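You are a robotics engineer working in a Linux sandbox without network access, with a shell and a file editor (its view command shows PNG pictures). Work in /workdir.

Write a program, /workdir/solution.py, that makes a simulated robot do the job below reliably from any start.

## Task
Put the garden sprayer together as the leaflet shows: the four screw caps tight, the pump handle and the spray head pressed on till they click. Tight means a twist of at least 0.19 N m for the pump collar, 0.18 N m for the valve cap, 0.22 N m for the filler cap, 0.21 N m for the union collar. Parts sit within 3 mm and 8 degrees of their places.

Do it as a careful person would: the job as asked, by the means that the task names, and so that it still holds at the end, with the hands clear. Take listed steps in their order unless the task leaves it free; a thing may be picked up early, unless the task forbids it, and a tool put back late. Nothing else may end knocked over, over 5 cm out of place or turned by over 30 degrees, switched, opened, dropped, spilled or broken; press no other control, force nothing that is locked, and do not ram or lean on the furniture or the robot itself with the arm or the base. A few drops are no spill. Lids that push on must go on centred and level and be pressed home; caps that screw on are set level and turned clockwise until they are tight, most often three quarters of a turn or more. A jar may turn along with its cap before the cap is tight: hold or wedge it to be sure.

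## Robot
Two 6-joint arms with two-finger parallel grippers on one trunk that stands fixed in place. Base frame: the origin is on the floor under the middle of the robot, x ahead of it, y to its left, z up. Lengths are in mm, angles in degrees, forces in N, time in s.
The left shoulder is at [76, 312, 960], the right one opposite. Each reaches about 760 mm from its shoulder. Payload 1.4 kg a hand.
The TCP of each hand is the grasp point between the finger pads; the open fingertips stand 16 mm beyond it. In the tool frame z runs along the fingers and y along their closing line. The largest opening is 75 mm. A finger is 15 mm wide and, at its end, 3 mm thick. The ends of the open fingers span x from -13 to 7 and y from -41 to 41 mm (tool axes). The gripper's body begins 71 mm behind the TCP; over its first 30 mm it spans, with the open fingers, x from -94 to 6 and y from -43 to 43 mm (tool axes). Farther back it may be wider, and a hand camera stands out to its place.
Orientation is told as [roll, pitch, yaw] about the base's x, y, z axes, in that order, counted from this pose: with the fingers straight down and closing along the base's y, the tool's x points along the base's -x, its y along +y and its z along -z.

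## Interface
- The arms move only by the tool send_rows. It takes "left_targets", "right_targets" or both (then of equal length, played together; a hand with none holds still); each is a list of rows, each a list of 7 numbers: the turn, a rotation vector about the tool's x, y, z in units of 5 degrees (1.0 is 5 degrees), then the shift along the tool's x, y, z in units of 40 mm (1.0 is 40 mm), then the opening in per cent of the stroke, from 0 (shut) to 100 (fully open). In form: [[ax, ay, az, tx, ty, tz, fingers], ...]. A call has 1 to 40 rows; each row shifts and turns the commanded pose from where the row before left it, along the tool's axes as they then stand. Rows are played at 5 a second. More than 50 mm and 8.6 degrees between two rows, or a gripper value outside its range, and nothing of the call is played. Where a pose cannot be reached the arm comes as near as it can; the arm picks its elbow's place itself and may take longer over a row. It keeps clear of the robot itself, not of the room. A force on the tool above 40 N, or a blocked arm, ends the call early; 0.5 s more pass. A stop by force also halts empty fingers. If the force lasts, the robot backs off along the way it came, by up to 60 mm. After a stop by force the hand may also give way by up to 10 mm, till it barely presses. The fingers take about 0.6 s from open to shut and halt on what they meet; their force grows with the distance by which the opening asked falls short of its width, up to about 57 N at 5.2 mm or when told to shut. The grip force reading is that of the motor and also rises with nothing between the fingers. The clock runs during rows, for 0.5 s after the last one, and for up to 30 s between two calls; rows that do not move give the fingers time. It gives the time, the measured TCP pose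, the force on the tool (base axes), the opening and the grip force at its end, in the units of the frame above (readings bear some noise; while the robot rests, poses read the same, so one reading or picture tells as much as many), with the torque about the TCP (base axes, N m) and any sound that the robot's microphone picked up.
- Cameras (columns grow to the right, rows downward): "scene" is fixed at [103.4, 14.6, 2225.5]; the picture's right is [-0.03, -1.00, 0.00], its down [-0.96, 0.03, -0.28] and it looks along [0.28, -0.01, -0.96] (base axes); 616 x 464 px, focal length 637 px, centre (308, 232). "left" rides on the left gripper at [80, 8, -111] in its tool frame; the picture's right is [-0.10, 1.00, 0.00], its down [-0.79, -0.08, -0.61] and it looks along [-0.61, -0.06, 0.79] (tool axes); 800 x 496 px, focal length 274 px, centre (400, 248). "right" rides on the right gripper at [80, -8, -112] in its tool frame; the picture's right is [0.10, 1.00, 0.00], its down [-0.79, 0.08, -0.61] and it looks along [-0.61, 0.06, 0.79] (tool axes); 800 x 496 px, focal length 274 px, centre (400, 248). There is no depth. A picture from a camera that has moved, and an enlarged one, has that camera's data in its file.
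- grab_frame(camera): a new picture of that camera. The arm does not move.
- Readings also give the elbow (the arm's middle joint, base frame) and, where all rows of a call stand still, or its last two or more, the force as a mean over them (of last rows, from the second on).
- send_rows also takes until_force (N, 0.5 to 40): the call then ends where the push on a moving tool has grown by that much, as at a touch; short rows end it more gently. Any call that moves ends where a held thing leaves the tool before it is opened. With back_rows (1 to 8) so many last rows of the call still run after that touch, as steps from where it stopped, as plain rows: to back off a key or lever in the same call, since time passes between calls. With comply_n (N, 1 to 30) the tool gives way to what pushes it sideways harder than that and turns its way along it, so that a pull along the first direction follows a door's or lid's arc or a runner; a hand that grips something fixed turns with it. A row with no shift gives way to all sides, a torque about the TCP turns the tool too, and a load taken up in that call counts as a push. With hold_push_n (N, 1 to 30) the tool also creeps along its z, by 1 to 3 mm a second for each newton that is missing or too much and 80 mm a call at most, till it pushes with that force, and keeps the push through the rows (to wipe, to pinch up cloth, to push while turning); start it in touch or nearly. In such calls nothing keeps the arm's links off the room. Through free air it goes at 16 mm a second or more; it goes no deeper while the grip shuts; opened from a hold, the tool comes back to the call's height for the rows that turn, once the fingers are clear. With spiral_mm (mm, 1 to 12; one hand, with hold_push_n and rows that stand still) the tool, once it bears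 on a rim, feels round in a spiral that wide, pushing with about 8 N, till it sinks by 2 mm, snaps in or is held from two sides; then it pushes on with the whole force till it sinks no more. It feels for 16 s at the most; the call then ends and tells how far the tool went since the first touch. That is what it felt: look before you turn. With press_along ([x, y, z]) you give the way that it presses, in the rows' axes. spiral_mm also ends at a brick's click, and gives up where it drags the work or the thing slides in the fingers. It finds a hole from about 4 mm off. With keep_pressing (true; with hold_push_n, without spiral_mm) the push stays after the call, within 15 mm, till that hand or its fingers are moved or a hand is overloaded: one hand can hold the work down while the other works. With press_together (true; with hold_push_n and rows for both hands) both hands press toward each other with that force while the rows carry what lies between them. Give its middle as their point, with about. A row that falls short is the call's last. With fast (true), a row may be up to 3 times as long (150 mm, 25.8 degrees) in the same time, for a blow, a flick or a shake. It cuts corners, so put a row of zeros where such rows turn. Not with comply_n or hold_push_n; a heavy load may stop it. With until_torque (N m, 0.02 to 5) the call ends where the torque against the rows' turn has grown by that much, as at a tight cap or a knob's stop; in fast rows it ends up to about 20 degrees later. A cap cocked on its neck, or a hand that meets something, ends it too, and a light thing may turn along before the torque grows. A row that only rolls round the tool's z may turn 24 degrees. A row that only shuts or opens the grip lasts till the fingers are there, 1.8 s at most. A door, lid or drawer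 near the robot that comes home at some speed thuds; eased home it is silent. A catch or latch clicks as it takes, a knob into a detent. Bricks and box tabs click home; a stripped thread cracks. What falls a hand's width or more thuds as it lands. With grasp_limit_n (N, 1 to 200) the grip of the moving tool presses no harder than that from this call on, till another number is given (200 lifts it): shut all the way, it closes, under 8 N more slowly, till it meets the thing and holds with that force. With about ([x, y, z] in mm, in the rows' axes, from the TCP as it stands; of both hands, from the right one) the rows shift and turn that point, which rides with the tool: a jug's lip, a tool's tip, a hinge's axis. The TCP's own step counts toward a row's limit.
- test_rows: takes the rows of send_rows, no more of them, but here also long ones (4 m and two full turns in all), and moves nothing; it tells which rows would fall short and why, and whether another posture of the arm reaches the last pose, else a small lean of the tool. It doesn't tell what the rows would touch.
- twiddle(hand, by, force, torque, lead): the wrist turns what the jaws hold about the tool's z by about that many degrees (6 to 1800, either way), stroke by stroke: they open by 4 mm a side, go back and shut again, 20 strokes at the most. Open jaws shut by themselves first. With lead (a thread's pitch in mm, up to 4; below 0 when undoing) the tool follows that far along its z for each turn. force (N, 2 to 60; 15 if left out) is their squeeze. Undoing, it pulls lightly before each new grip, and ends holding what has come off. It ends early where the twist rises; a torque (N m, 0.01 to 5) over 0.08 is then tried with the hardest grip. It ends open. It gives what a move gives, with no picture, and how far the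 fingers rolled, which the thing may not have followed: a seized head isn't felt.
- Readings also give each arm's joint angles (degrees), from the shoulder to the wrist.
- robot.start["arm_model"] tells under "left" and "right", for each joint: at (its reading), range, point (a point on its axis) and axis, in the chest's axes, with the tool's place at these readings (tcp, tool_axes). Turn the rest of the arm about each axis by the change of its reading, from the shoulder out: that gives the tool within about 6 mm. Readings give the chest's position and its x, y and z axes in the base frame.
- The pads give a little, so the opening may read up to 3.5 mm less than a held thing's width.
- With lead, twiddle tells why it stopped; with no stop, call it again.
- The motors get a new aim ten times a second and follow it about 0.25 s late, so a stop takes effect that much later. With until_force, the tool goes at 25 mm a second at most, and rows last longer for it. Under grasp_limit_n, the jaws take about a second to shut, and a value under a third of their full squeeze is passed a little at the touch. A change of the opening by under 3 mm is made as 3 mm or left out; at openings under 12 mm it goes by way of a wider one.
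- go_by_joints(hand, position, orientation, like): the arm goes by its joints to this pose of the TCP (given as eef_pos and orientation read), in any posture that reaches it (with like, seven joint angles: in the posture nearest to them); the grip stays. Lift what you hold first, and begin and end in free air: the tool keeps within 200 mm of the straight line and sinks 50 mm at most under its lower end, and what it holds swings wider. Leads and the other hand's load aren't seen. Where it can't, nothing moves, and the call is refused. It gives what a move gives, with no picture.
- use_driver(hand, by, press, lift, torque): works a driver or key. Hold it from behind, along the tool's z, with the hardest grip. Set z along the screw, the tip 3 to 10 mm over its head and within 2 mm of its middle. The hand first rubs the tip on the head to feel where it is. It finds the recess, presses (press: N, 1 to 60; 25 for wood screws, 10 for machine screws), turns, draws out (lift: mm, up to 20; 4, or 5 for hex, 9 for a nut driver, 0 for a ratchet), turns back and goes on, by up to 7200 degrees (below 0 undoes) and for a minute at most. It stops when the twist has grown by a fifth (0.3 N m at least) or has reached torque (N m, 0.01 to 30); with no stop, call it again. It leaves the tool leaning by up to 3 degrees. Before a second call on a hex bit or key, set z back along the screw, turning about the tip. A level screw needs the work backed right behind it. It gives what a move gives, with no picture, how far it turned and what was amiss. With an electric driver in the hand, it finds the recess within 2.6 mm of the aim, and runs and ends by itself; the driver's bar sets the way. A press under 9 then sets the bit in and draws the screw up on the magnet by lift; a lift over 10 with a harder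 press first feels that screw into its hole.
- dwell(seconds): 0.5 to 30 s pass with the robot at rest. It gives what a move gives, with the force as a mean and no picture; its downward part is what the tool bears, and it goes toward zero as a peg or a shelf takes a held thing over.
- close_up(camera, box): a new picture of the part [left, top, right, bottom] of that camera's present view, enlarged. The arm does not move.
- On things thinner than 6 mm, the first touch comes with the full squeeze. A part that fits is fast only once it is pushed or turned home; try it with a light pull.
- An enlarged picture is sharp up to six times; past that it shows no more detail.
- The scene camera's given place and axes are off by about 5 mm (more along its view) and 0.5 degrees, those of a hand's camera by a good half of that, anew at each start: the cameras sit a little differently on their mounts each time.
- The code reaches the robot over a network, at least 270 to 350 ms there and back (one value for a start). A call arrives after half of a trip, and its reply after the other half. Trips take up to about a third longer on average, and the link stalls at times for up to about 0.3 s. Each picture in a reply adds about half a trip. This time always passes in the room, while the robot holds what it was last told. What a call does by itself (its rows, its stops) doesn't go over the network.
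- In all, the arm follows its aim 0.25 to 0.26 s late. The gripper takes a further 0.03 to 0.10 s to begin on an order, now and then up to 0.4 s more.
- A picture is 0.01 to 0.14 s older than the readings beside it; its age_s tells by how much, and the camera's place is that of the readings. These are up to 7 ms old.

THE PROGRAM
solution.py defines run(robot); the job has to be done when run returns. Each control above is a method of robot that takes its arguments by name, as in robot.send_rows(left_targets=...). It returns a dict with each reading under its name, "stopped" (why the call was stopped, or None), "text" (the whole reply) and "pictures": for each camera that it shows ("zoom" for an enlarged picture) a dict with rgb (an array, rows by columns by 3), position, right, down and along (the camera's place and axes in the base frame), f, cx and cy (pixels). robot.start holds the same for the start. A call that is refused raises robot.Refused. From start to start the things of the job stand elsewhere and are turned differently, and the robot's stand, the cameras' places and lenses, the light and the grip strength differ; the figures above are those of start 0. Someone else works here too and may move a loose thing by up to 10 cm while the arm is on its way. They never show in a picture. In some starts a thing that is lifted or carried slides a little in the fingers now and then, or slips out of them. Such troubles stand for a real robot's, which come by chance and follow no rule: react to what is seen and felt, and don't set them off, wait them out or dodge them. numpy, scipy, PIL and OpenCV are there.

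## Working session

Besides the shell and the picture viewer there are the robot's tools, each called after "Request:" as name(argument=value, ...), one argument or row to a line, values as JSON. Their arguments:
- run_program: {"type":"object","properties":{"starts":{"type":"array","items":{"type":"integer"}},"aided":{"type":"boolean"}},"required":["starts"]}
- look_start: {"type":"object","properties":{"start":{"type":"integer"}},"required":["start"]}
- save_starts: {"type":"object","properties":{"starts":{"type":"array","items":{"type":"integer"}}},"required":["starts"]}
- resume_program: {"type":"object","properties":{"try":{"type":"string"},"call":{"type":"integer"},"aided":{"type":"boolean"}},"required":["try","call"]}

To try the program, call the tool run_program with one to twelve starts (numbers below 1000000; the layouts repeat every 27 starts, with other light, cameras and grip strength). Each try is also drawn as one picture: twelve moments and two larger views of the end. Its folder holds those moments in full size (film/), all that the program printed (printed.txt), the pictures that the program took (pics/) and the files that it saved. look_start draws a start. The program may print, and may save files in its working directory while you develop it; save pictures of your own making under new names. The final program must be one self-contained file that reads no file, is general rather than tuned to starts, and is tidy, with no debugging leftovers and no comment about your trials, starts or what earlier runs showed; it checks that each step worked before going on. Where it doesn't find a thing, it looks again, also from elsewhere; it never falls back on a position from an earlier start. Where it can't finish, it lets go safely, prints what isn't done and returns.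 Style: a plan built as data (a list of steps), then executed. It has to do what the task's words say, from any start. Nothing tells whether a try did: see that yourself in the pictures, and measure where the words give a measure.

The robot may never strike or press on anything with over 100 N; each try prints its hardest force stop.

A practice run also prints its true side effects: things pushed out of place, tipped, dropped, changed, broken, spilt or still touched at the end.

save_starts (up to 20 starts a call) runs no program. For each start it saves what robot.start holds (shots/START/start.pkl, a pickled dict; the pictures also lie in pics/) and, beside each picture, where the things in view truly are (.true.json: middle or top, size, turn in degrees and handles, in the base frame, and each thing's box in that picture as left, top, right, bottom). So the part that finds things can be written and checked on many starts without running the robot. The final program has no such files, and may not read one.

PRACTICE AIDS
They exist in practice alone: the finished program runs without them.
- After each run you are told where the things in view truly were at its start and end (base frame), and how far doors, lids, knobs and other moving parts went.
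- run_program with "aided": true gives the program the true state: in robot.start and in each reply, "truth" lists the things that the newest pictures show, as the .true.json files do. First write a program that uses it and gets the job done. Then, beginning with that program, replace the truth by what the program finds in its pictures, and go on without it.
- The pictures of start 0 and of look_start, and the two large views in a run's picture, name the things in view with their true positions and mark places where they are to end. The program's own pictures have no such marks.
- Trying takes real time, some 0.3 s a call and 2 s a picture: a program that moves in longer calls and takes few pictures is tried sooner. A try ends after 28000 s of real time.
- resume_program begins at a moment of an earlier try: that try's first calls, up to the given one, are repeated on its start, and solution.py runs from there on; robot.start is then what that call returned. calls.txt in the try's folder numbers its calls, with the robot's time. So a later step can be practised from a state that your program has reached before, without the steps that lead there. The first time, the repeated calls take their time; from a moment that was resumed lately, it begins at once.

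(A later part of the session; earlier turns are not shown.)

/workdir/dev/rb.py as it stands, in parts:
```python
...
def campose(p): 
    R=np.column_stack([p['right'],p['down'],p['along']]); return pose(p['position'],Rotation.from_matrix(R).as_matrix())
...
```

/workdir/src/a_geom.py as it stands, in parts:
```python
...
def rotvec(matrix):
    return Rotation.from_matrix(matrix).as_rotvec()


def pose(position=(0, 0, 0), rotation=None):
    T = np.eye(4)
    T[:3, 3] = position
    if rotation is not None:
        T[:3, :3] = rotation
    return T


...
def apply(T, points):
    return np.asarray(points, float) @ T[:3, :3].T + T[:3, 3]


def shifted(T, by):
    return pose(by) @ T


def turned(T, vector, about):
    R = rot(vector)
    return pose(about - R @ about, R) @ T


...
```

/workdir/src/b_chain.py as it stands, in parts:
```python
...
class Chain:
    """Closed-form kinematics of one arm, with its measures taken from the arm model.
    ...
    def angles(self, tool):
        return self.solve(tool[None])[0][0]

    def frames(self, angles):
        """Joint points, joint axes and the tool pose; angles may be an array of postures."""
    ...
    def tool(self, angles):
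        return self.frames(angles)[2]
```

View /tmp/a.png

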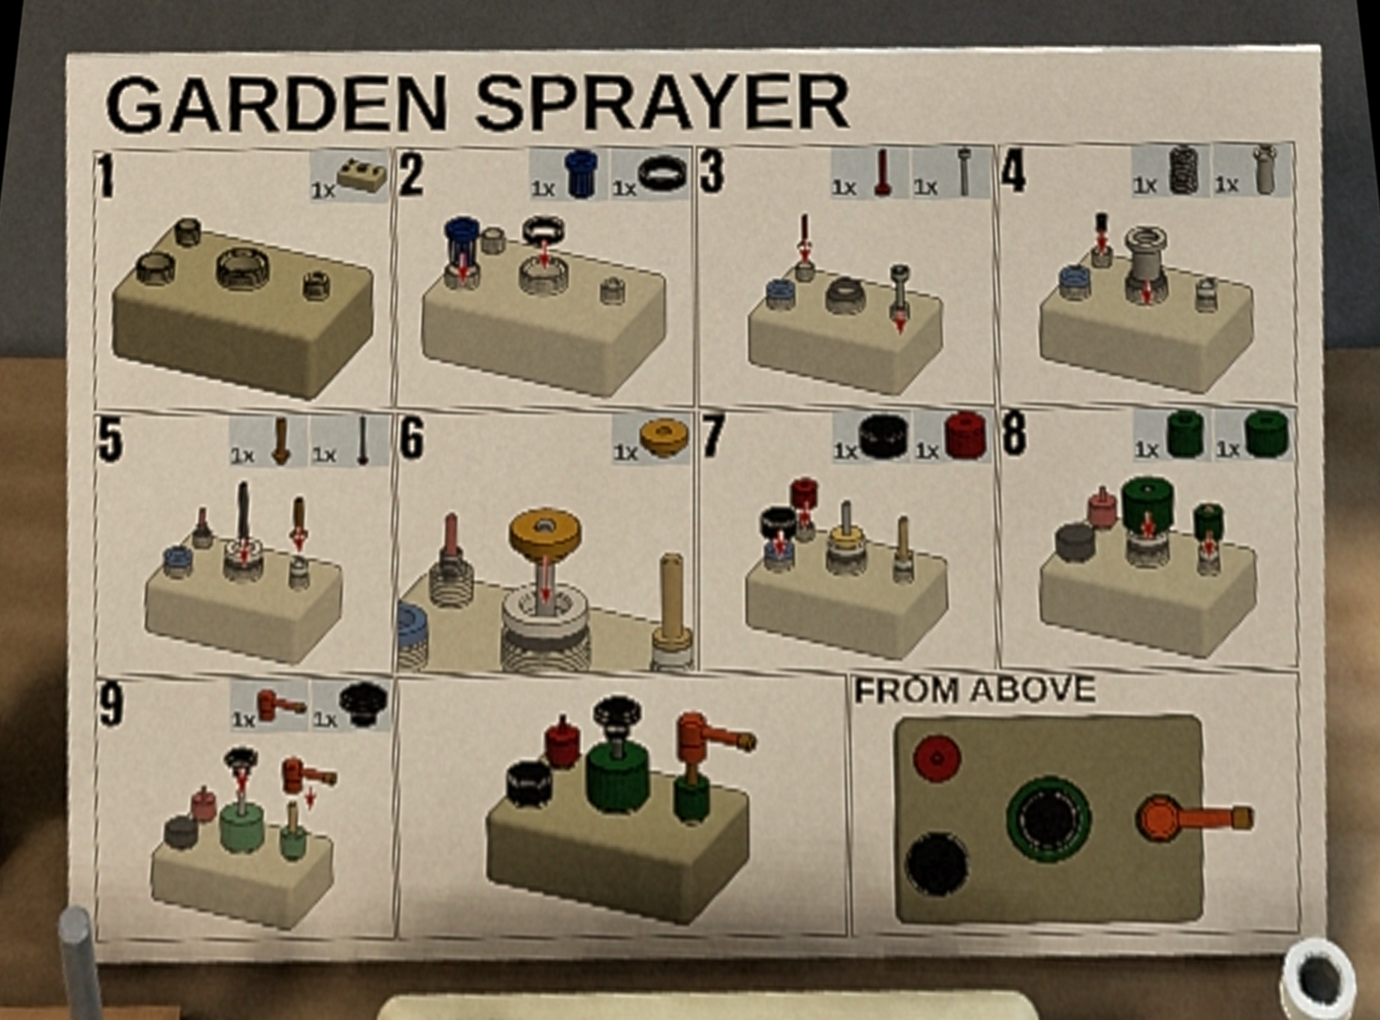

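```bash
cd /workdir; cat > dev/sfm.py <<'E'
from rb import *
import json,cv2
from PIL import Image
from scipy.optimize import least_squares
a=np.radians(30)
LR=np.column_stack([[0,-1,0],[np.sin(a),0,np.cos(a)],[-np.cos(a),0,np.sin(a)]])
LEAF=pose([106,0,762],LR)   # in the tank frame (z as base)
S=3
U,V=np.meshgrid(np.arange(-210*S,210*S)/S,np.arange(304*S,0,-1)/S)
def proj(p,C,X):
    P=apply(inv(C),X);return np.stack([p['cx']+p['f']*P[...,0]/P[...,2],p['cy']+p['f']*P[...,1]/P[...,2]],-1),P[...,2]
def rect(p,C):
    uv,z=proj(p,inv(LEAF)@C,np.stack([U,V,0*U],-1));uv[z<1]=-9
    g=cv2.cvtColor(p['rgb'],cv2.COLOR_RGB2GRAY)
    out=cv2.remap(g,(uv[...,0]-.5).astype('f4'),(uv[...,1]-.5).astype('f4'),cv2.INTER_CUBIC)
    m=(uv[...,0]>8)&(uv[...,0]<g.shape[1]-8)&(uv[...,1]>8)&(uv[...,1]<g.shape[0]-8)
    return out,m.astype('u1'),uv
sift=cv2.SIFT_create(contrastThreshold=0.02)
def norm(g):
    g=np.log(g.astype('f4')+8);g=g-cv2.GaussianBlur(g,(0,0),20);return np.clip(128+g*110,0,255).astype('u1')
def pnp(p,C,X,uv,w=1.0):
    def f(x): return (proj(p,C@pose(x[:3],rot(x[3:])),X)[0]-uv).ravel()
    r=least_squares(f,np.zeros(6),loss='cauchy',f_scale=w,x_scale=[1,1,1,.003,.003,.003]);x=r.x
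    return C@pose(x[:3],rot(x[3:])),r.fun.reshape(-1,2)
def ref():
    # orthophoto from the four enlarged scene pictures, squared on the sheet's corners
    j=json.load(open('/workdir/runs/001_start0/pics/001_zoom.json'));j['rgb']=np.array(Image.open('/workdir/runs/001_start0/z0.png'))
    C=campose(j);L0=pose([692,-33.5,762],LR)
    c=np.array([[66.5,53.5],[1321,44],[1326,955],[69.5,963]])/3;c=np.c_[c[:,0]-230,320-c[:,1],np.zeros(4)]
    uv=proj(j,C,apply(L0,c))[0]
    C,res=pnp(j,shifted(C,[-586,33,0]),apply(LEAF,[[-210,304,0],[210,304,0],[210,0,0],[-210,0,0]]),uv,5);print(res)
    acc=0;ws=0
    for k in (2,3,4,5):
        q=json.load(open(f'/workdir/runs/001_start0/pics/00{k}_zoom.json'));q['rgb']=np.array(Image.open(f'/workdir/runs/001_start0/z{k-1}.png'))
        g,m,_=rect(q,C);w=cv2.distanceTransform(np.pad(m,0),cv2.DIST_L2,3).clip(0,40);acc=acc+g*w;ws=ws+w
    g,_,_=rect(j,C)
    return ((acc+g*.1)/(ws+.1)).astype('u1')
def locate(p,C,R,kr,dr):
    g,m,uv=rect(p,C)
    k,d=sift.detectAndCompute(norm(g),m)
    if len(k)<10: return None
    mm=[x for x,y in cv2.BFMatcher().knnMatch(d,dr,k=2) if x.distance<.8*y.distance]
    if len(mm)<10: return None
    A_=np.array([k[x.queryIdx].pt for x in mm]);B=np.array([kr[x.trainIdx].pt for x in mm])
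    H,inl=cv2.findHomography(A_,B,cv2.RANSAC,4);inl=inl.ravel()>0
    if inl.sum()<10: return None
    W=lambda B:apply(LEAF,np.c_[B[:,0]/S-210,304-B[:,1]/S,0*B[:,0]])
    C,res=pnp(p,C,W(B[inl]),proj(p,C,W(A_[inl]))[0])
    pts=cv2.goodFeaturesToTrack(R,500,.05,12).reshape(-1,2)
    for it in range(2):
        g,m,uv=rect(p,C);m=cv2.erode(m,np.ones((25,25),'u1'))
        ok=m[pts[:,1].astype(int),pts[:,0].astype(int)]>0;ids=np.where(ok)[0]
        n=norm(g)
        q,st,err=cv2.calcOpticalFlowPyrLK(R,n,pts[ok],None,winSize=(31,31),maxLevel=1)
        good=[]
        for a_,b_ in zip(pts[ok],q):
            x=cv2.getRectSubPix(R,(31,31),tuple(map(float,a_))).ravel();y=cv2.getRectSubPix(n,(31,31),tuple(map(float,b_))).ravel()
            good.append(np.corrcoef(x,y)[0,1]>.85 and np.linalg.norm(a_-b_)<6 if y.std()>0 else False)
        good=np.array(good)
        if good.sum()<12: return None
        obs=proj(p,C,W(q[good]))[0]
        C,res=pnp(p,C,W(pts[ok][good]),obs,.3)
    return C,ids[good],obs,res,W(pts)
if __name__=='__main__':
    R=norm(ref());Image.fromarray(R).save('/workdir/dev/ref.png');kr,dr=sift.detectAndCompute(R,None)
    out=[]
    for s in (30,28,13):
        D=pickle.load(open(f'/workdir/runs/005_start{s}/log.pkl','rb'));t=D['tank']*[1,1,0]
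        for i,l in enumerate(D['log']):
            C0=shifted(campose(l['pic']),-t);r=locate(l['pic'],C0,R,kr,dr)
            if r is None: print(s,i,'fail');continue
            C,ids,obs,res,PW=r
            T1=C@inv(l['X']);T0=C0@inv(l['X']);E=inv(T0)@T1
            if i%3==0:print(s,i,l['h'],len(ids),np.median(abs(res)).round(2),'dp',T1[:3,3]-T0[:3,3],'drot(tool)',np.degrees(rotvec(E[:3,:3])))
            out.append(dict(s=s,i=i,h=l['h'],C=C,ids=ids,obs=obs,T=l['T'],cmd=l['cmd'],X=l['X'],t=t,pic=l['pic'],model=D['start']['arm_model'][l['h']]))
    pickle.dump((out,PW),open('/workdir/dev/sfm.pkl','wb'))
E
cd dev; time python3 sfm.py
```

```text
[[-0.15 -0.27]
 [ 0.05  0.24]
 [-0.09 -0.21]
 [ 0.22  0.25]]
30 0 left 135 0.1 dp [ 1.23 17.85 -6.08] drot(tool) [-4.17  3.08  2.92]
30 3 left 134 0.12 dp [ 6.98 20.12 -8.97] drot(tool) [-2.18  5.15  1.3 ]
30 6 left 149 0.13 dp [  2.1   16.59 -13.59] drot(tool) [-2.35  4.22  3.07]
30 9 left 150 0.1 dp [  1.73  18.22 -11.46] drot(tool) [-3.49  3.66  2.05]
30 12 left 196 0.13 dp [  2.83  20.71 -11.  ] drot(tool) [-4.82 -0.02  3.45]
30 15 left 112 0.06 dp [ 4.03 12.84 -4.12] drot(tool) [ 3.06  4.39 -0.03]
30 18 right 139 0.11 dp [-1.67 -3.5  -7.21] drot(tool) [0.15 1.8  2.38]
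30 21 right 126 0.08 dp [-4.32 -3.3  -7.85] drot(tool) [-0.44  1.62  3.01]
30 24 right 224 0.13 dp [-1.32 -4.56 -5.92] drot(tool) [-0.31  2.03  2.36]
30 27 right 172 0.12 dp [-0.13 -1.62 -4.34] drot(tool) [0.56 1.7  2.21]
30 30 right 175 0.11 dp [ 0.54 -4.58 -9.87] drot(tool) [1.15 0.77 1.04]
28 0 left 140 0.08 dp [-0.78  0.11 -1.73] drot(tool) [-0.46 -1.24  1.7 ]
28 3 left 90 0.06 dp [-1.38 -0.46  0.82] drot(tool) [-0.94 -1.09  1.99]
28 6 left 270 0.11 dp [-2.87 -1.31 -8.3 ] drot(tool) [ 0.48 -0.94  1.31]
28 9 left 224 0.11 dp [-2.97  0.54 -3.1 ] drot(tool) [ 0.12 -1.17  1.67]
28 12 left 129 0.08 dp [-1.36 -4.61 -1.53] drot(tool) [-0.82 -1.22  1.42]
28 15 left 225 0.12 dp [-4.31 -2.5  -5.23] drot(tool) [ 0.54 -1.16  1.46]
28 18 right 197 0.13 dp [-6.58 -0.68 -0.79] drot(tool) [-0.81 -2.53 -0.33]
28 21 right 232 0.15 dp [-6.57 -0.33 -4.66] drot(tool) [-0.6  -1.98  1.34]
28 24 right 170 0.15 dp [-6.61  1.59 -5.37] drot(tool) [-1.53 -1.48  1.18]
28 27 right 171 0.16 dp [-6.61  3.38  0.68] drot(tool) [-2.06  0.   -0.21]
28 30 right 204 0.14 dp [-6.55  0.99 -0.48] drot(tool) [-0.85 -2.54  0.11]
13 0 left 254 0.18 dp [-0.09 -9.84  1.84] drot(tool) [-1.99 -1.47  0.72]
13 3 left 206 0.16 dp [-0.71 -5.14 -3.91] drot(tool) [ 0.5  -1.98  0.06]
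13 6 left 195 0.11 dp [ -0.85 -11.19  -2.41] drot(tool) [-2.52 -1.15  0.64]
13 9 left 179 0.16 dp [ 2.08 -3.69 -6.11] drot(tool) [ 0.8  -1.66  0.32]
13 12 left 219 0.16 dp [ 1.76 -3.47 -2.02] drot(tool) [-0.46 -2.25 -0.01]
13 15 left 146 0.16 dp [ 4.87 -5.47 -1.84] drot(tool) [-1.03 -1.74  1.38]
13 18 right 163 0.14 dp [-2.85  2.01 -5.79] drot(tool) [-1.28  0.61  2.07]
13 21 right 190 0.11 dp [-5.22 -1.85  0.67] drot(tool) [ 0.09 -1.5   0.95]
13 24 right 178 0.13 dp [-4.44  3.71 -4.16] drot(tool) [-0.98 -0.38  1.68]
13 27 right 288 0.11 dp [-7.78  2.65 -3.46] drot(tool) [ 0.05 -1.39  1.29]
13 30 right 281 0.13 dp [-6.63  2.2  -6.61] drot(tool) [-0.3  -1.41  1.63]
real	0m58.487s
user	1m18.690s
sys	0m2.883s
```

```bash
cd /workdir; cat > dev/t4.py <<'E'
from sfm import *
from scipy.sparse import lil_matrix
out,PW=pickle.load(open('sfm.pkl','rb'))
# refine sheet points and poses by alternation + joint BA
P2=apply(inv(LEAF),PW)[:,:2];n=len(out);m=len(P2)
def f(x):
    pts=apply(LEAF,np.c_[P2+x[6*n:].reshape(-1,2),np.zeros(m)]);r=[]
    for k,o in enumerate(out):
        d=x[6*k:6*k+6];r.append((proj(o['pic'],o['C']@pose(d[:3],rot(d[3:]*.003)),pts[o['ids']])[0]-o['obs']).ravel())
    r.append(x[6*n:]*.05)
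    return np.concatenate(r)
N=sum(2*len(o['ids']) for o in out)+2*m;J=lil_matrix((N,6*n+2*m),dtype=int);i=0
for k,o in enumerate(out):
    J[i:i+2*len(o['ids']),6*k:6*k+6]=1
    for a in o['ids']: J[i:i+2,6*n+2*a:6*n+2*a+2]=1;i+=2
for a in range(2*m):J[i+a,6*n+a]=1
r=least_squares(f,np.zeros(6*n+2*m),jac_sparsity=J,loss='soft_l1',f_scale=.2,max_nfev=25)
print(np.median(abs(f(r.x*0))),np.median(abs(r.fun)));d=r.x[6*n:].reshape(-1,2);print(np.linalg.lstsq(np.c_[P2,np.ones(m)],d,rcond=None)[0]*1000)
for k,o in enumerate(out):
    d=r.x[6*k:6*k+6];o['C']=o['C']@pose(d[:3],rot(d[3:]*.003))
pickle.dump((out,apply(LEAF,np.c_[P2+r.x[6*n:].reshape(-1,2),np.zeros(m)])),open('sfm2.pkl','wb'))
E
cat > dev/t5.py <<'E'
from sfm import *
out,PW=pickle.load(open('sfm2.pkl','rb'))
keys=sorted({(o['s'],o['h']) for o in out})
ch={}
for o in out:
    k=(o['s'],o['h']);ch.setdefault(k,Chain(o['model'],np.array([0,0,960.])))
    c=ch[k];o['q']=c.angles(o['T']);o['lag']=c.angles(o['cmd'])-o['q']
    P,A_,T=c.frames(o['q'])
    coms=[(P[1]+P[2])/2,(P[2]+P[3])/2,(P[3]+P[4])/2,apply(T,[-44,0,-110])];ms=[1.4,1.0,.4,.9];first=[1,2,3,5]
    o['tau']=np.array([sum(m_*np.dot(np.cross(cm-P[j],[0,0,-9.81e-3]),A_[j]) for cm,m_,fj in zip(coms,ms,first) if j<=fj) for j in range(6)])
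# per picture: the joint error that explains it, with given camera mount
for k in keys:
    print(k)
    for o in out:
        if (o['s'],o['h'])==k:
            T=shifted(o['C'],o['t'])@inv(o['X']);o['dq']=ch[k].angles(T)-o['q']
            if k in((30,'left'),(13,'right')):print('  dq',o['dq'],'tau',o['tau'][1:],'lag',o['lag'])
    D=np.array([o['dq'] for o in out if (o['s'],o['h'])==k]);print(' mean',D.mean(0),'sd',D.std(0))
def fit(use):
    K=len(keys)
    def f(x):
        G=pose(x[:3],None)@turned(np.eye(4),x[3:6]*.003,np.array([100,0,850.]));r=[]
        for o in out:
            k=(o['s'],o['h']);y=x[6:].reshape(K,-1)[keys.index(k)]
            q=o['q']+y[:6]
            if 'g' in use:q=q+y[12:18]*o['tau']
            if 'b' in use:q=q+y[18:24]*np.tanh(o['tau']/.1)
            if 'l' in use:q=q+y[24:30]*o['lag']
            if 's' in use:q=q+y[30:36]*(o['q']-[0,20,70,60,0,0])/57
            C=ch[k].tool(q)@o['X']@pose(y[6:9],rot(np.radians(y[9:12])))
            Cm=shifted(G@o['C'],o['t']);E=inv(C)@Cm
            r+=list(E[:3,3])+list(np.degrees(rotvec(E[:3,:3]))*5)
        y=x[6:].reshape(K,-1)
        return np.r_[r,(y*np.r_[[.1]*6,[.1]*3,[1]*3,[.3]*24]).ravel(),x[:6]*.01]
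    r=least_squares(f,np.zeros(6+36*K),max_nfev=4)
    R=r.fun[:6*len(out)].reshape(-1,6);print(use,'rms mm',R[:,:3].std(0),'deg',R[:,3:].std(0)/5,'G',r.x[:3],np.degrees(r.x[3:6]*.003))
    return r.x[6:].reshape(K,-1)
for use in ('','g','gb','gl','gs'):
    y=fit(use)
    if use in('gb','gl'):
        for k,v in zip(keys,y):print(k,'off',v[:6],'cam',v[6:12],'g',v[13:18],'x',v[18:24]+v[24:30])
E
cd dev; time python3 t4.py; time python3 t5.py
```

```text
0.1178037456445935 0.04189561039503076
[[  1.92  -0.1 ]
 [  0.3   -2.36]
 [-36.46 379.9 ]]
(13, 'left')
 mean [-0.94 -0.84  2.7  -3.57  1.7   0.14] sd [0.32 1.03 1.67 1.07 0.41 0.26]
(13, 'right')
  dq [ 0.28 -2.75  6.11 -4.25  0.8   1.72] tau [10.06  4.84  0.51  0.2   0.  ] lag [ 0.02  0.03  0.29 -0.72 -0.5   0.33]
  dq [ 0.12 -2.11  4.35 -3.17  0.57  1.62] tau [ 9.35  4.96  0.59 -0.04 -0.  ] lag [-0.11 -0.14 -0.05 -0.67  0.58  0.66]
  dq [-0.02 -1.01  2.75 -2.44  1.02  1.83] tau [ 8.72  4.92  0.47  0.18 -0.  ] lag [-0.14  0.02 -0.04 -0.61 -0.24  0.56]
  dq [-0.03 -1.48  3.48 -3.07  0.45  1.47] tau [7.23 5.19 0.77 0.05 0.  ] lag [ 0.1  -0.19 -0.05 -0.49  0.35 -0.51]
  dq [-0.19 -1.97  4.   -3.2   0.6   1.36] tau [8.38 5.23 0.77 0.03 0.  ] lag [ 0.08  0.64 -0.6   0.88  0.03  0.4 ]
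  dq [-0.69 -2.56  4.42 -3.09  0.84  1.24] tau [ 8.23  4.68  0.4  -0.32 -0.  ] lag [ 0.17  0.64 -0.81  0.85  0.28 -0.17]
  dq [ 0.07 -1.49  3.53 -3.1   0.57  1.36] tau [ 7.74  5.19  0.78 -0.01  0.  ] lag [ 0.2  -0.27  0.16 -0.65 -0.54  0.6 ]
  dq [ 0.08 -1.95  4.38 -3.51  0.75  1.43] tau [ 9.43  5.21  0.75  0.05 -0.  ] lag [-0.05  0.49 -0.5   0.89 -0.55  0.54]
  dq [ 0.31 -2.39  5.05 -3.45  0.46  1.81] tau [ 8.92  4.91  0.6   0.07 -0.  ] lag [ 0.01  0.11 -0.7   1.04 -0.56  0.53]
  dq [-0.58 -2.21  4.37 -3.49  0.75  1.31] tau [ 8.51  4.79  0.34 -0.32 -0.  ] lag [ 0.02 -0.15 -0.16 -0.27  0.56 -0.81]
  dq [ 0.12 -1.09  2.9  -2.72  0.74  1.48] tau [ 8.93  5.25  0.81  0.14 -0.  ] lag [ 0.1  -0.01  0.27 -0.75 -0.66  0.27]
  dq [ 0.01 -1.56  2.93 -2.58  0.76  1.21] tau [5.37 5.41 1.04 0.02 0.  ] lag [-0.01 -0.21 -0.12 -0.33  0.08 -0.6 ]
  dq [-0.15 -1.53  2.93 -2.79  0.63  1.3 ] tau [ 5.56  5.15  0.86 -0.09  0.  ] lag [ 0.13  0.38 -0.11  0.83  0.04 -0.31]
  dq [-0.27 -1.73  2.66 -2.02  0.84  1.13] tau [ 4.9   5.27  0.93 -0.17 -0.  ] lag [ 0.02 -0.27  0.14 -0.78  0.19  0.69]
  dq [ 0.22 -1.13  3.12 -2.93  0.51  1.39] tau [7.01 5.23 0.87 0.13 0.  ] lag [-0.02  0.51 -0.5   0.78 -0.55 -0.5 ]
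  dq [-0.79 -1.64  3.74 -3.38  1.03  1.2 ] tau [ 9.48  5.06  0.62 -0.29  0.  ] lag [ 0.05  0.46 -0.52  1.01  0.46 -0.68]
 mean [-0.09 -1.79  3.79 -3.07  0.71  1.43] sd [0.32 0.5  0.92 0.5  0.17 0.21]
(28, 'left')
 mean [ 0.05 -1.52  3.73 -3.29 -0.95  1.64] sd [0.24 0.65 1.   0.6  0.2  0.35]
(28, 'right')
 mean [-0.29 -3.03  4.91 -4.04  1.22 -0.16] sd [0.93 1.14 2.48 1.54 0.61 0.83]
(30, 'left')
  dq [ 2.08  2.92 -3.46  4.97 -0.96  3.53] tau [ 8.25  4.67  0.31 -0.14  0.  ] lag [ 0.02  0.16  0.08 -0.6   0.75 -0.34]
  dq [ 2.89  3.21 -1.85  4.07 -2.5   3.54] tau [5.32 5.26 0.93 0.03 0.  ] lag [ 0.11 -0.02  0.19 -0.8  -0.45  0.61]
  dq [ 1.7   4.44 -5.37  6.75 -1.27  3.04] tau [ 7.4   4.98  0.59  0.15 -0.  ] lag [ 0.03  0.1   0.03  0.24 -0.32  0.3 ]
  dq [ 2.71  2.75 -2.81  5.15 -1.45  3.79] tau [ 7.67  4.79  0.59 -0.01  0.  ] lag [-0.07  0.21 -0.39  0.64  0.51 -0.25]
  dq [ 2.72  2.98 -2.78  4.93 -1.45  4.  ] tau [ 6.38  4.71  0.52 -0.01  0.  ] lag [ 0.   -0.08 -0.54  0.91 -0.43  0.54]
  dq [ 3.73  1.65  0.22  2.58 -2.93  4.38] tau [ 4.05  5.33  0.88 -0.1   0.  ] lag [-0.21 -0.22  0.37 -0.92  0.52 -0.58]
  dq [ 2.71  2.51 -1.71  3.49 -2.12  3.9 ] tau [ 5.93  5.06  0.69 -0.14  0.  ] lag [ 0.22  0.15  0.15 -0.94  0.43  0.77]
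  dq [ 3.32  1.65 -0.41  2.26 -2.3   4.66] tau [ 5.7   5.12  0.68 -0.21 -0.  ] lag [-0.15 -0.23 -0.12  0.55  0.46  0.43]
  dq [ 4.44  3.56 -0.35  2.24 -3.7   4.52] tau [1.56 5.41 0.95 0.03 0.  ] lag [ 0.34  0.47  0.09 -1.05 -0.81 -0.28]
  dq [ 2.7   2.69 -2.17  4.13 -1.6   3.73] tau [ 6.58  5.01  0.56 -0.07  0.  ] lag [-0.17  0.02 -0.45  1.07  0.29 -0.4 ]
  dq [ 2.68  3.31 -2.92  5.08 -1.71  3.82] tau [6.37 5.05 0.66 0.04 0.  ] lag [-0.05 -0.22 -0.11  0.49 -0.44  0.41]
  dq [ 1.4   4.87 -4.84  6.38 -1.65  2.7 ] tau [ 6.2   5.09  0.76  0.26 -0.  ] lag [ 0.18 -0.32  0.02 -0.37 -0.78  0.72]
  dq [ 2.6   1.49 -0.68  3.16 -1.17  4.07] tau [ 6.77  4.77  0.39 -0.19  0.  ] lag [-0.4   0.28 -0.11  0.3   0.7  -0.71]
  dq [ 1.88  4.31 -4.91  6.57 -1.6   3.13] tau [7.55 5.12 0.7  0.18 0.  ] lag [ 0.05 -0.16  0.59 -0.79 -0.5   0.47]
  dq [ 2.66  3.5  -2.97  4.91 -2.01  3.43] tau [ 5.88  5.21  0.76  0.04 -0.  ] lag [-0.26 -0.24  0.28  0.05  0.43  0.25]
  dq [ 2.06  4.57 -5.85  6.94 -0.9   3.56] tau [7.92 4.69 0.35 0.12 0.  ] lag [ 0.06  0.05  0.08  0.11 -0.44 -0.28]
 mean [ 2.64  3.15 -2.68  4.6  -1.83  3.74] sd [0.73 1.01 1.81 1.52 0.72 0.51]
(30, 'right')
 mean [-0.49  0.6   0.65  0.32 -0.22  1.45] sd [0.11 0.33 0.58 0.57 0.16 0.17]
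 rms mm [2.68 3.47 2.58] deg [0.38 0.3  0.53] G [ 0.31 -0.01  0.86] [-0.09  0.21  0.16]
g rms mm [2.43 3.03 2.53] deg [0.33 0.26 0.45] G [ 0.2  -0.08  0.63] [-0.06  0.19  0.16]
gb rms mm [2.32 2.67 2.23] deg [0.26 0.23 0.34] G [ 0.17 -0.06  0.59] [-0.05  0.18  0.16]
(13, 'left') off [-0.69 -0.06  0.   -0.88  0.94  0.01] cam [-0.11 -0.15  0.08 -0.16  0.34  0.58] g [ 0.02  0.12 -0.47  0.06  0.  ] x [-0.   -0.06  0.   -0.88  0.06  0.  ]
(13, 'right') off [-0.14 -0.35  0.09 -0.66  0.75  0.82] cam [ 0.22 -0.26 -0.33 -0.31 -0.25  0.29] g [-0.03  0.36 -0.48  0.07  0.  ] x [ 0.   -0.35  0.09 -0.66  0.3   0.  ]
(28, 'left') off [ 0.12 -0.02  0.07 -0.67 -0.89  0.89] cam [ 0.11 -0.29 -0.18 -0.44 -0.17  0.66] g [-0.05  0.29 -0.39  0.07 -0.  ] x [-0.   -0.02  0.07 -0.67  0.19 -0.  ]
(28, 'right') off [-0.09 -0.84  0.2  -0.99  0.84 -0.52] cam [-0.34 -0.72 -0.78 -0.7  -0.07  0.3 ] g [ 0.04  0.36 -0.49  0.12 -0.  ] x [ 0.   -0.84  0.2  -0.96  0.43  0.  ]
(30, 'left') off [ 2.    0.84 -0.16  1.64 -0.9   2.48] cam [ 1.02  0.51  0.35  0.62 -0.67 -0.14] g [ 0.07 -0.23  0.97 -0.12  0.  ] x [-0.    0.84 -0.16  1.64 -0.43  0.  ]
(30, 'right') off [-0.51  0.17  0.01  0.27 -0.26  0.83] cam [ 0.12  0.04  0.03 -0.01 -0.1   0.64] g [ 0.04  0.08  0.11 -0.02  0.  ] x [ 0.    0.17  0.01  0.27 -0.02  0.  ]
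gl rms mm [2.45 2.98 2.43] deg [0.32 0.27 0.42] G [ 0.17 -0.09  0.62] [-0.06  0.19  0.16]
(13, 'left') off [-0.68 -0.   -0.02 -1.15  0.9  -0.  ] cam [-0.11 -0.21  0.07 -0.32  0.32  0.53] g [ 0.04  0.02 -0.68  0.07  0.  ] x [-0.08 -0.1  -0.17 -0.21 -0.19  0.02]
(13, 'right') off [-0.13 -0.34  0.08 -0.92  0.71  0.79] cam [ 0.2  -0.28 -0.3  -0.37 -0.25  0.29] g [-0.05  0.33 -0.64  0.15  0.  ] x [-0.09 -0.04 -0.08  0.   -0.31  0.11]
(28, 'left') off [ 0.11  0.01  0.04 -0.94 -0.83  0.85] cam [ 0.09 -0.31 -0.16 -0.51 -0.14  0.69] g [-0.04  0.25 -0.54  0.11 -0.  ] x [-0.03  0.05 -0.02  0.05 -0.23 -0.04]
(28, 'right') off [-0.11 -0.97  0.18 -1.39  0.79 -0.48] cam [-0.28 -0.71 -0.7  -0.75 -0.01  0.23] g [-0.03  0.31 -0.81  0.26  0.  ] x [ 0.05  0.29 -0.05 -0.2  -0.23  0.16]
(30, 'left') off [ 1.96  0.87 -0.11  2.42 -0.9   2.39] cam [ 0.95  0.62  0.3   0.69 -0.64 -0.03] g [ 0.16 -0.16  1.4  -0.21  0.  ] x [-0.19 -0.15 -0.01 -0.02  0.27 -0.06]
(30, 'right') off [-0.51  0.17  0.02  0.37 -0.25  0.79] cam [ 0.1   0.07  0.02  0.03 -0.12  0.63] g [ 0.05  0.1   0.19 -0.02  0.  ] x [ 0.05 -0.09  0.02  0.1   0.04 -0.1 ]
gs rms mm [2.32 2.6  1.88] deg [0.3  0.35 0.36] G [ 0.14 -0.13  0.62] [-0.06  0.19  0.15]
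real	0m3.531s
user	0m5.690s
sys	0m0.368s

real	1m9.088s
user	1m10.785s
sys	0m0.125s
```

```bash
cd /workdir; cat > dev/t6.py <<'E'
from sfm import *
out,PW=pickle.load(open('sfm2.pkl','rb'))
keys=sorted({(o['s'],o['h']) for o in out})
G=pose([.3,0,.8],None)@turned(np.eye(4),np.radians([-.09,.21,.16]),np.array([100,0,850.]))
for k in keys:
    O=[o for o in out if (o['s'],o['h'])==k];c=Chain(O[0]['model'],np.array([0,0,960.]))
    rows=[];print(k)
    for o in O:
        q=c.angles(o['T']);P,A_,T=c.frames(q);Tt=shifted(G@o['C'],o['t'])@inv(o['X'])
        dp=Tt[:3,3]-T[:3,3];dr=np.degrees(rotvec(Tt[:3,:3]@T[:3,:3].T))
        coms=[(P[1]+P[2])/2,(P[2]+P[3])/2,(P[3]+P[4])/2,apply(T,[-44,0,-110])];ms=[1.4,1.0,.4,.9];first=[1,2,3,5]
        tau=np.array([sum(m_*np.dot(np.cross(cm-P[j],[0,0,-9.81e-3]),A_[j]) for cm,m_,fj in zip(coms,ms,first) if j<=fj) for j in range(6)])
        rows.append(dict(dp=dp,dr=dr,Jv=np.radians(np.cross(A_,T[:3,3]-P)).T,Jw=A_.T,R=T[:3,:3],q=q,tau=tau,p=T[:3,3],lag=c.angles(o['cmd'])-q))
        if k==(30,'left'): print('  q',q.round(0),'p',T[:3,3].round(0),'dp',dp,'dr',dr)
    def fit(name,F,y):
        M=np.concatenate([F(r) for r in rows]);Y=np.concatenate([r[y] for r in rows]);x=np.linalg.lstsq(np.r_[M,np.eye(M.shape[1])*.02],np.r_[Y,np.zeros(M.shape[1])],rcond=None)[0]
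        print('   ',y,name,'rms %.2f'%np.sqrt(np.mean((M@x-Y)**2)),x)
    I=np.eye(3)
    fit('base',lambda r:I,'dr');fit('J',lambda r:r['Jw'],'dr');fit('base+tool',lambda r:np.c_[I,r['R']],'dr')
    fit('base+tool',lambda r:np.c_[I,r['R']],'dp');fit('J+tool',lambda r:np.c_[r['Jv'],r['R']],'dp');fit('J+tool+base',lambda r:np.c_[r['Jv'],r['R'],I],'dp')
E
cd dev; time python3 t6.py
```

```text
(13, 'left')
    dr base rms 0.34 [ 0.21 -2.01  0.03]
    dr J rms 0.18 [ 0.7  -0.58 -0.58 -0.58  0.75  1.36]
    dr base+tool rms 0.23 [-0.33 -2.26 -0.06 -0.52  0.48  0.22]
    dp base+tool rms 1.25 [ 1.31 -6.96 -6.95 -4.5   1.52 -4.35]
    dp J+tool rms 1.16 [-0.4   1.09 -0.83 -0.19 -0.26  0.34 -3.33  0.44 -1.31]
    dp J+tool+base rms 0.68 [  0.57   0.47   0.19  -2.68  -0.19   0.85  -3.     1.1    2.12 -11.42  -4.    -0.36]
(13, 'right')
    dr base rms 0.28 [ 1.57 -0.08 -0.62]
    dr J rms 0.15 [-0.49 -0.29 -0.29 -0.29  1.05  0.96]
    dr base+tool rms 0.24 [ 1.3  -0.38  0.01  0.1   0.13  0.77]
    dp base+tool rms 1.26 [-0.22 -0.08 -3.51  1.56  2.08 -3.3 ]
    dp J+tool rms 0.85 [-0.53  0.47  0.1  -0.2   1.78  0.65  2.03  0.85 -3.89]
    dp J+tool+base rms 0.63 [-0.46  0.38  0.11 -1.44  2.    0.68  2.38  0.89 -0.98 -4.58 -3.99 -0.51]
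(28, 'left')
    dr base rms 0.52 [-0.66 -0.76 -1.55]
    dr J rms 0.16 [ 0.81 -0.34 -0.34 -0.34 -1.42  2.07]
    dr base+tool rms 0.23 [-1.56  0.3   0.22 -0.18 -0.19  2.37]
    dp base+tool rms 1.24 [-0.48 -3.18 -6.94 -0.12  2.69 -4.79]
    dp J+tool rms 0.66 [ 0.46  0.2   0.81 -0.97 -2.49  1.33  0.61  1.73 -3.3 ]
    dp J+tool+base rms 0.58 [ 0.61 -0.29  0.75 -1.16 -2.27  1.35  0.18  1.75 -3.61 -1.53 -0.95 -5.27]
(28, 'right')
    dr base rms 0.40 [ 1.55 -1.63  0.64]
    dr J rms 0.13 [-0.1  -0.73 -0.73 -0.73  1.11 -0.24]
    dr base+tool rms 0.34 [ 2.03 -1.62 -0.11 -0.11  0.2  -0.94]
    dp base+tool rms 2.30 [-0.05  4.48 -1.13  4.28 -4.53 -4.66]
    dp J+tool rms 1.44 [-0.42  1.06 -0.8   0.03  2.4  -2.03  4.43 -2.64 -6.71]
    dp J+tool+base rms 0.57 [ -0.41   0.26   0.17  -2.84   1.72  -1.99   4.08  -2.59  -0.42 -10.36  -2.5    0.36]
(30, 'left')
  q [-38.  27.  50.  88.  16. -66.] p [ 404.   42. 1005.] dp [ 0.78 16.95 -5.66] dr [ 2.95  4.67 -1.29]
  q [-35.   0. 103.  31.  -4. -29.] p [377.  37. 972.] dp [  4.61  16.01 -17.43] dr [ 3.19  4.13 -1.24]
  q [-27.  18.  62.  72. -20.  73.] p [ 455.   79. 1031.] dp [  3.36  10.07 -10.22] dr [ 2.03  4.45 -1.27]
  q [-42.  22.  49.  83.   1. -32.] p [ 365.   -6. 1058.] dp [ 5.73 20.18 -9.08] dr [ 3.44  3.91 -1.19]
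  q [-39.  12.  58.  86.   1. -12.] p [ 342.   60. 1066.] dp [ 4.49 17.47 -6.79] dr [ 3.12  4.21 -1.39]
  q [-47. -10.  98.  48.  16. -61.] p [ 327.   27. 1037.] dp [  5.94  19.35 -18.53] dr [ 4.26  3.68 -1.24]
  q [-39.   6.  95.  46.  20. -40.] p [388.  72. 953.] dp [  2.5   16.77 -11.82] dr [ 3.33  4.55 -1.41]
  q [-52.   4.  91.  51.  30. -15.] p [353.  48. 991.] dp [  8.55  19.56 -11.13] dr [ 4.46  3.76 -1.2 ]
  q [-30. -30. 120.  42.  -5. -28.] p [293. 123. 999.] dp [  3.77  14.51 -17.64] dr [ 2.69  4.28 -1.21]
  q [-34.  12.  81.  61.   9. -53.] p [392.  63. 975.] dp [  1.85  18.01 -10.08] dr [ 2.75  4.57 -1.17]
  q [-34.  10.  70.  69.  -5. -16.] p [ 375.   55. 1037.] dp [  4.31  17.04 -10.27] dr [ 2.89  4.34 -1.33]
  q [-10.   8.  95.  36. -44.  62.] p [469. 137. 982.] dp [  5.14   6.25 -14.01] dr [ 0.51  4.68 -0.98]
  q [ -46.   15.   64.   83.   24. -102.] p [ 372.   16. 1035.] dp [  2.29  19.3  -10.78] dr [ 3.78  4.22 -1.17]
  q [-23.  18.  79.  49. -26.  19.] p [449.  71. 965.] dp [  3.78  11.85 -10.87] dr [ 1.68  4.42 -1.19]
  q [-35.   5.  87.  53.  -6.  56.] p [ 412.   75. 1005.] dp [  6.24  13.86 -13.23] dr [ 2.86  4.29 -1.14]
  q [-33.  25.  52.  87. -14.  31.] p [ 388.   61. 1017.] dp [ 4.59 14.08 -4.56] dr [ 2.37  4.27 -1.35]
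    dr base rms 0.57 [ 2.89  4.28 -1.24]
    dr J rms 0.09 [-0.04  1.75  1.75  1.75 -0.77  1.01]
    dr base+tool rms 0.47 [ 2.64  4.97 -0.84 -0.25 -0.65  0.72]
    dp base+tool rms 2.86 [ 1.37 14.41 -8.99 -0.93  3.61  3.14]
    dp J+tool rms 2.07 [ 1.03 -0.61  1.3   1.12  1.6   2.16 -0.14  2.82  6.53]
    dp J+tool+base rms 0.49 [-0.09 -0.04  0.38  5.46 -0.7   1.36 -1.41  1.76 -4.56 23.94  2.14 -4.37]
(30, 'right')
    dr base rms 0.47 [-0.75  1.61 -1.66]
    dr J rms 0.13 [ 0.64  0.63  0.63  0.63 -0.61  2.4 ]
    dr base+tool rms 0.19 [-1.85  1.01  0.3  -0.17 -0.23  2.43]
    dp base+tool rms 0.87 [ 1.58 -6.45 -5.7   0.45  2.22  1.35]
    dp J+tool rms 0.87 [-0.59  0.33  0.45  0.49 -0.25  0.81  0.34  1.05  1.49]
    dp J+tool+base rms 0.53 [ 0.06  0.2   0.13  1.66  0.43  1.06  0.11  1.38 -1.27  8.53 -2.59 -3.41]
real	0m0.684s
user	0m0.700s
sys	0m0.104s
```

```bash
cd /workdir; cat > dev/t5.py <<'E'
from sfm import *
out,PW=pickle.load(open('sfm2.pkl','rb'))
keys=sorted({(o['s'],o['h']) for o in out})
ch={}
for o in out:
    k=(o['s'],o['h']);ch.setdefault(k,Chain(o['model'],np.array([0,0,960.])))
    c=ch[k];o['q']=c.angles(o['T']);o['lag']=c.angles(o['cmd'])-o['q']
    P,A_,T=c.frames(o['q'])
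    coms=[(P[1]+P[2])/2,(P[2]+P[3])/2,(P[3]+P[4])/2,apply(T,[-44,0,-110])];ms=[1.4,1.0,.4,.9];first=[1,2,3,5]
    o['tau']=np.array([sum(m_*np.dot(np.cross(cm-P[j],[0,0,-9.81e-3]),A_[j]) for cm,m_,fj in zip(coms,ms,first) if j<=fj) for j in range(6)])
def arm(k,use,G):
    O=[o for o in out if (o['s'],o['h'])==k];Q=np.array([o['q'] for o in O]);tau=np.array([o['tau'] for o in O]);lag=np.array([o['lag'] for o in O])
    Cm=np.array([shifted(G@o['C'],o['t']) for o in O])
    def f(y):
        q=Q+y[:6]
        if 'g' in use:q=q+y[15:21]*(tau-tau.mean(0))
        if 'b' in use:q=q+y[21:27]*np.tanh(tau/.05)*[0,0,0,0,1,1]
        if 'l' in use:q=q+y[27:33]*lag
        if 'L' in use:q=q+y[27:33]*np.tanh(lag/.1)
        if 's' in use:q=q+y[33:39]*(Q-Q.mean(0))/57
        C=pose(y[12:15],rot(np.radians(y[39:42])) if 'r' in use else None)@ch[k].tool(q)@O[0]['X']@pose(y[6:9],rot(np.radians(y[9:12])))
        E=np.linalg.inv(C)@Cm
        return np.r_[np.c_[E[:,:3,3],np.degrees(rotvec(E[:,:3,:3]))*5].ravel(),y*np.r_[[.1]*6,[.1]*3,[1]*3,[.02]*3,[.2]*27]]
    r=least_squares(f,np.zeros(42),max_nfev=6)
    return r.x,r.fun[:-42].reshape(-1,6)
G=pose([.3,0,.8],None)@turned(np.eye(4),np.radians([-.09,.21,.16]),np.array([100,0,850.]))
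for use in ('','r','g','gb','gl','gL','s','gs','gsl'):
    Rs=[arm(k,use,G) for k in keys];R=np.concatenate([r[1] for r in Rs])
    print(use,'rms mm',R[:,:3].std(0),'deg',(R[:,3:].std(0)/5).round(3).tolist())
    if use in('gl','gs'):
        for k,(v,_) in zip(keys,Rs):print(k,'off',v[:6],'cam',v[6:12],'b',v[12:15],'g',v[16:20],'x',v[27:33]+v[33:39])
E
cd dev; time python3 t5.py
```

```text
 rms mm [0.56 0.78 0.51] deg [0.084, 0.151, 0.092]
r rms mm [0.47 0.47 0.43] deg [0.072, 0.133, 0.077]
g rms mm [0.57 0.74 0.48] deg [0.077, 0.124, 0.093]
gb rms mm [0.56 0.74 0.47] deg [0.078, 0.118, 0.09]
gl rms mm [0.52 0.65 0.45] deg [0.071, 0.116, 0.087]
(13, 'left') off [ 0.2   0.55 -0.21 -2.19  0.75  1.  ] cam [0.24 0.84 4.   0.12 0.26 0.21] b [-10.92  -3.65  -0.94] g [0.04 0.41 0.35 0.29] x [-0.55 -0.19 -0.17  0.06 -0.09  0.03]
(13, 'right') off [-0.27  0.7   0.12 -1.67  1.08  1.14] cam [ 1.38 -2.42 -0.77  0.   -0.17 -0.15] b [-6.63 -4.25  3.02] g [-0.    0.52 -0.51  0.48] x [-0.13 -0.19  0.03  0.08 -0.16  0.01]
(28, 'left') off [ 0.55 -0.39  0.62 -0.96 -1.37  1.82] cam [ 0.61  0.6  -2.4  -0.27  0.27  0.21] b [-2.71 -2.44 -5.73] g [-0.01  0.01  0.36  0.76] x [-0.68  0.02 -0.08 -0.1  -0.11 -0.12]
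(28, 'right') off [-0.23  0.43 -0.1  -2.33  1.16 -0.38] cam [-3.1  -4.18 -2.6  -0.27 -0.05  0.05] b [-10.08  -2.22   1.12] g [0.03 0.05 0.32 0.42] x [ 0.11 -0.13 -0.04 -0.01 -0.01 -0.05]
(30, 'left') off [-0.05 -0.19  0.38  5.11 -0.76  1.1 ] cam [ 2.21  2.55 -1.89 -0.1   0.06 -0.01] b [22.3   2.96 -5.89] g [0.   0.09 0.07 0.6 ] x [-0.37 -0.25 -0.04 -0.02  0.01 -0.07]
(30, 'right') off [ 0.31  0.16  0.01  1.76 -0.58  2.12] cam [ 0.43 -0.66 -0.19 -0.16  0.14  0.12] b [ 7.74 -2.06 -3.32] g [0.04 0.17 0.09 0.29] x [-0.11 -0.13 -0.1  -0.07 -0.03 -0.1 ]
gL rms mm [0.52 0.65 0.44] deg [0.073, 0.118, 0.082]
s rms mm [0.56 0.71 0.44] deg [0.072, 0.123, 0.088]
gs rms mm [0.55 0.67 0.42] deg [0.074, 0.118, 0.077]
(13, 'left') off [ 0.13  0.43 -0.31 -1.98  0.8   0.94] cam [ 0.53 -0.54  5.71  0.19  0.29  0.23] b [-11.18  -3.34  -0.51] g [-0.25  0.71  0.54  2.08] x [0.5  2.24 0.55 0.71 0.88 0.1 ]
(13, 'right') off [-0.24  0.64  0.19 -1.73  1.03  1.17] cam [ 1.22 -3.27  0.2   0.03 -0.14 -0.12] b [-7.   -4.62  4.18] g [-0.06  0.54  0.3   2.16] x [0.39 0.64 0.28 0.65 0.65 0.02]
(28, 'left') off [ 0.55 -0.08  0.27 -0.89 -1.37  1.85] cam [ 0.57 -0.22 -1.07 -0.28  0.24  0.19] b [-4.25 -1.1  -4.15] g [-0.04  0.01  0.52  1.14] x [0.06 0.6  0.47 0.26 0.08 0.05]
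(28, 'right') off [-0.27  0.45 -0.04 -2.43  1.17 -0.42] cam [-3.24 -5.01 -1.77 -0.25 -0.04  0.06] b [-10.7   -2.1    2.53] g [ 0.04 -0.18  0.91  1.1 ] x [ 0.23  0.13  0.43  0.54  0.35 -0.04]
(30, 'left') off [-0.02 -0.19  0.33  5.16 -0.75  1.11] cam [ 2.06  2.3  -1.68 -0.07  0.04 -0.03] b [22.22  3.03 -5.83] g [ 0.14 -0.07  0.16  1.95] x [-0.1  -0.78  0.19  0.06  0.61 -0.04]
(30, 'right') off [ 0.3   0.3  -0.38  1.99 -0.57  2.11] cam [ 0.46 -1.02  0.19 -0.12  0.15  0.13] b [ 7.1  -2.43 -3.61] g [-0.29  0.45 -0.04 -0.52] x [ 0.1   2.37  0.4   0.22 -0.3  -0.07]
gsl rms mm [0.49 0.59 0.41] deg [0.068, 0.112, 0.071]
real	0m4.260s
user	0m8.127s
sys	0m0.079s
```

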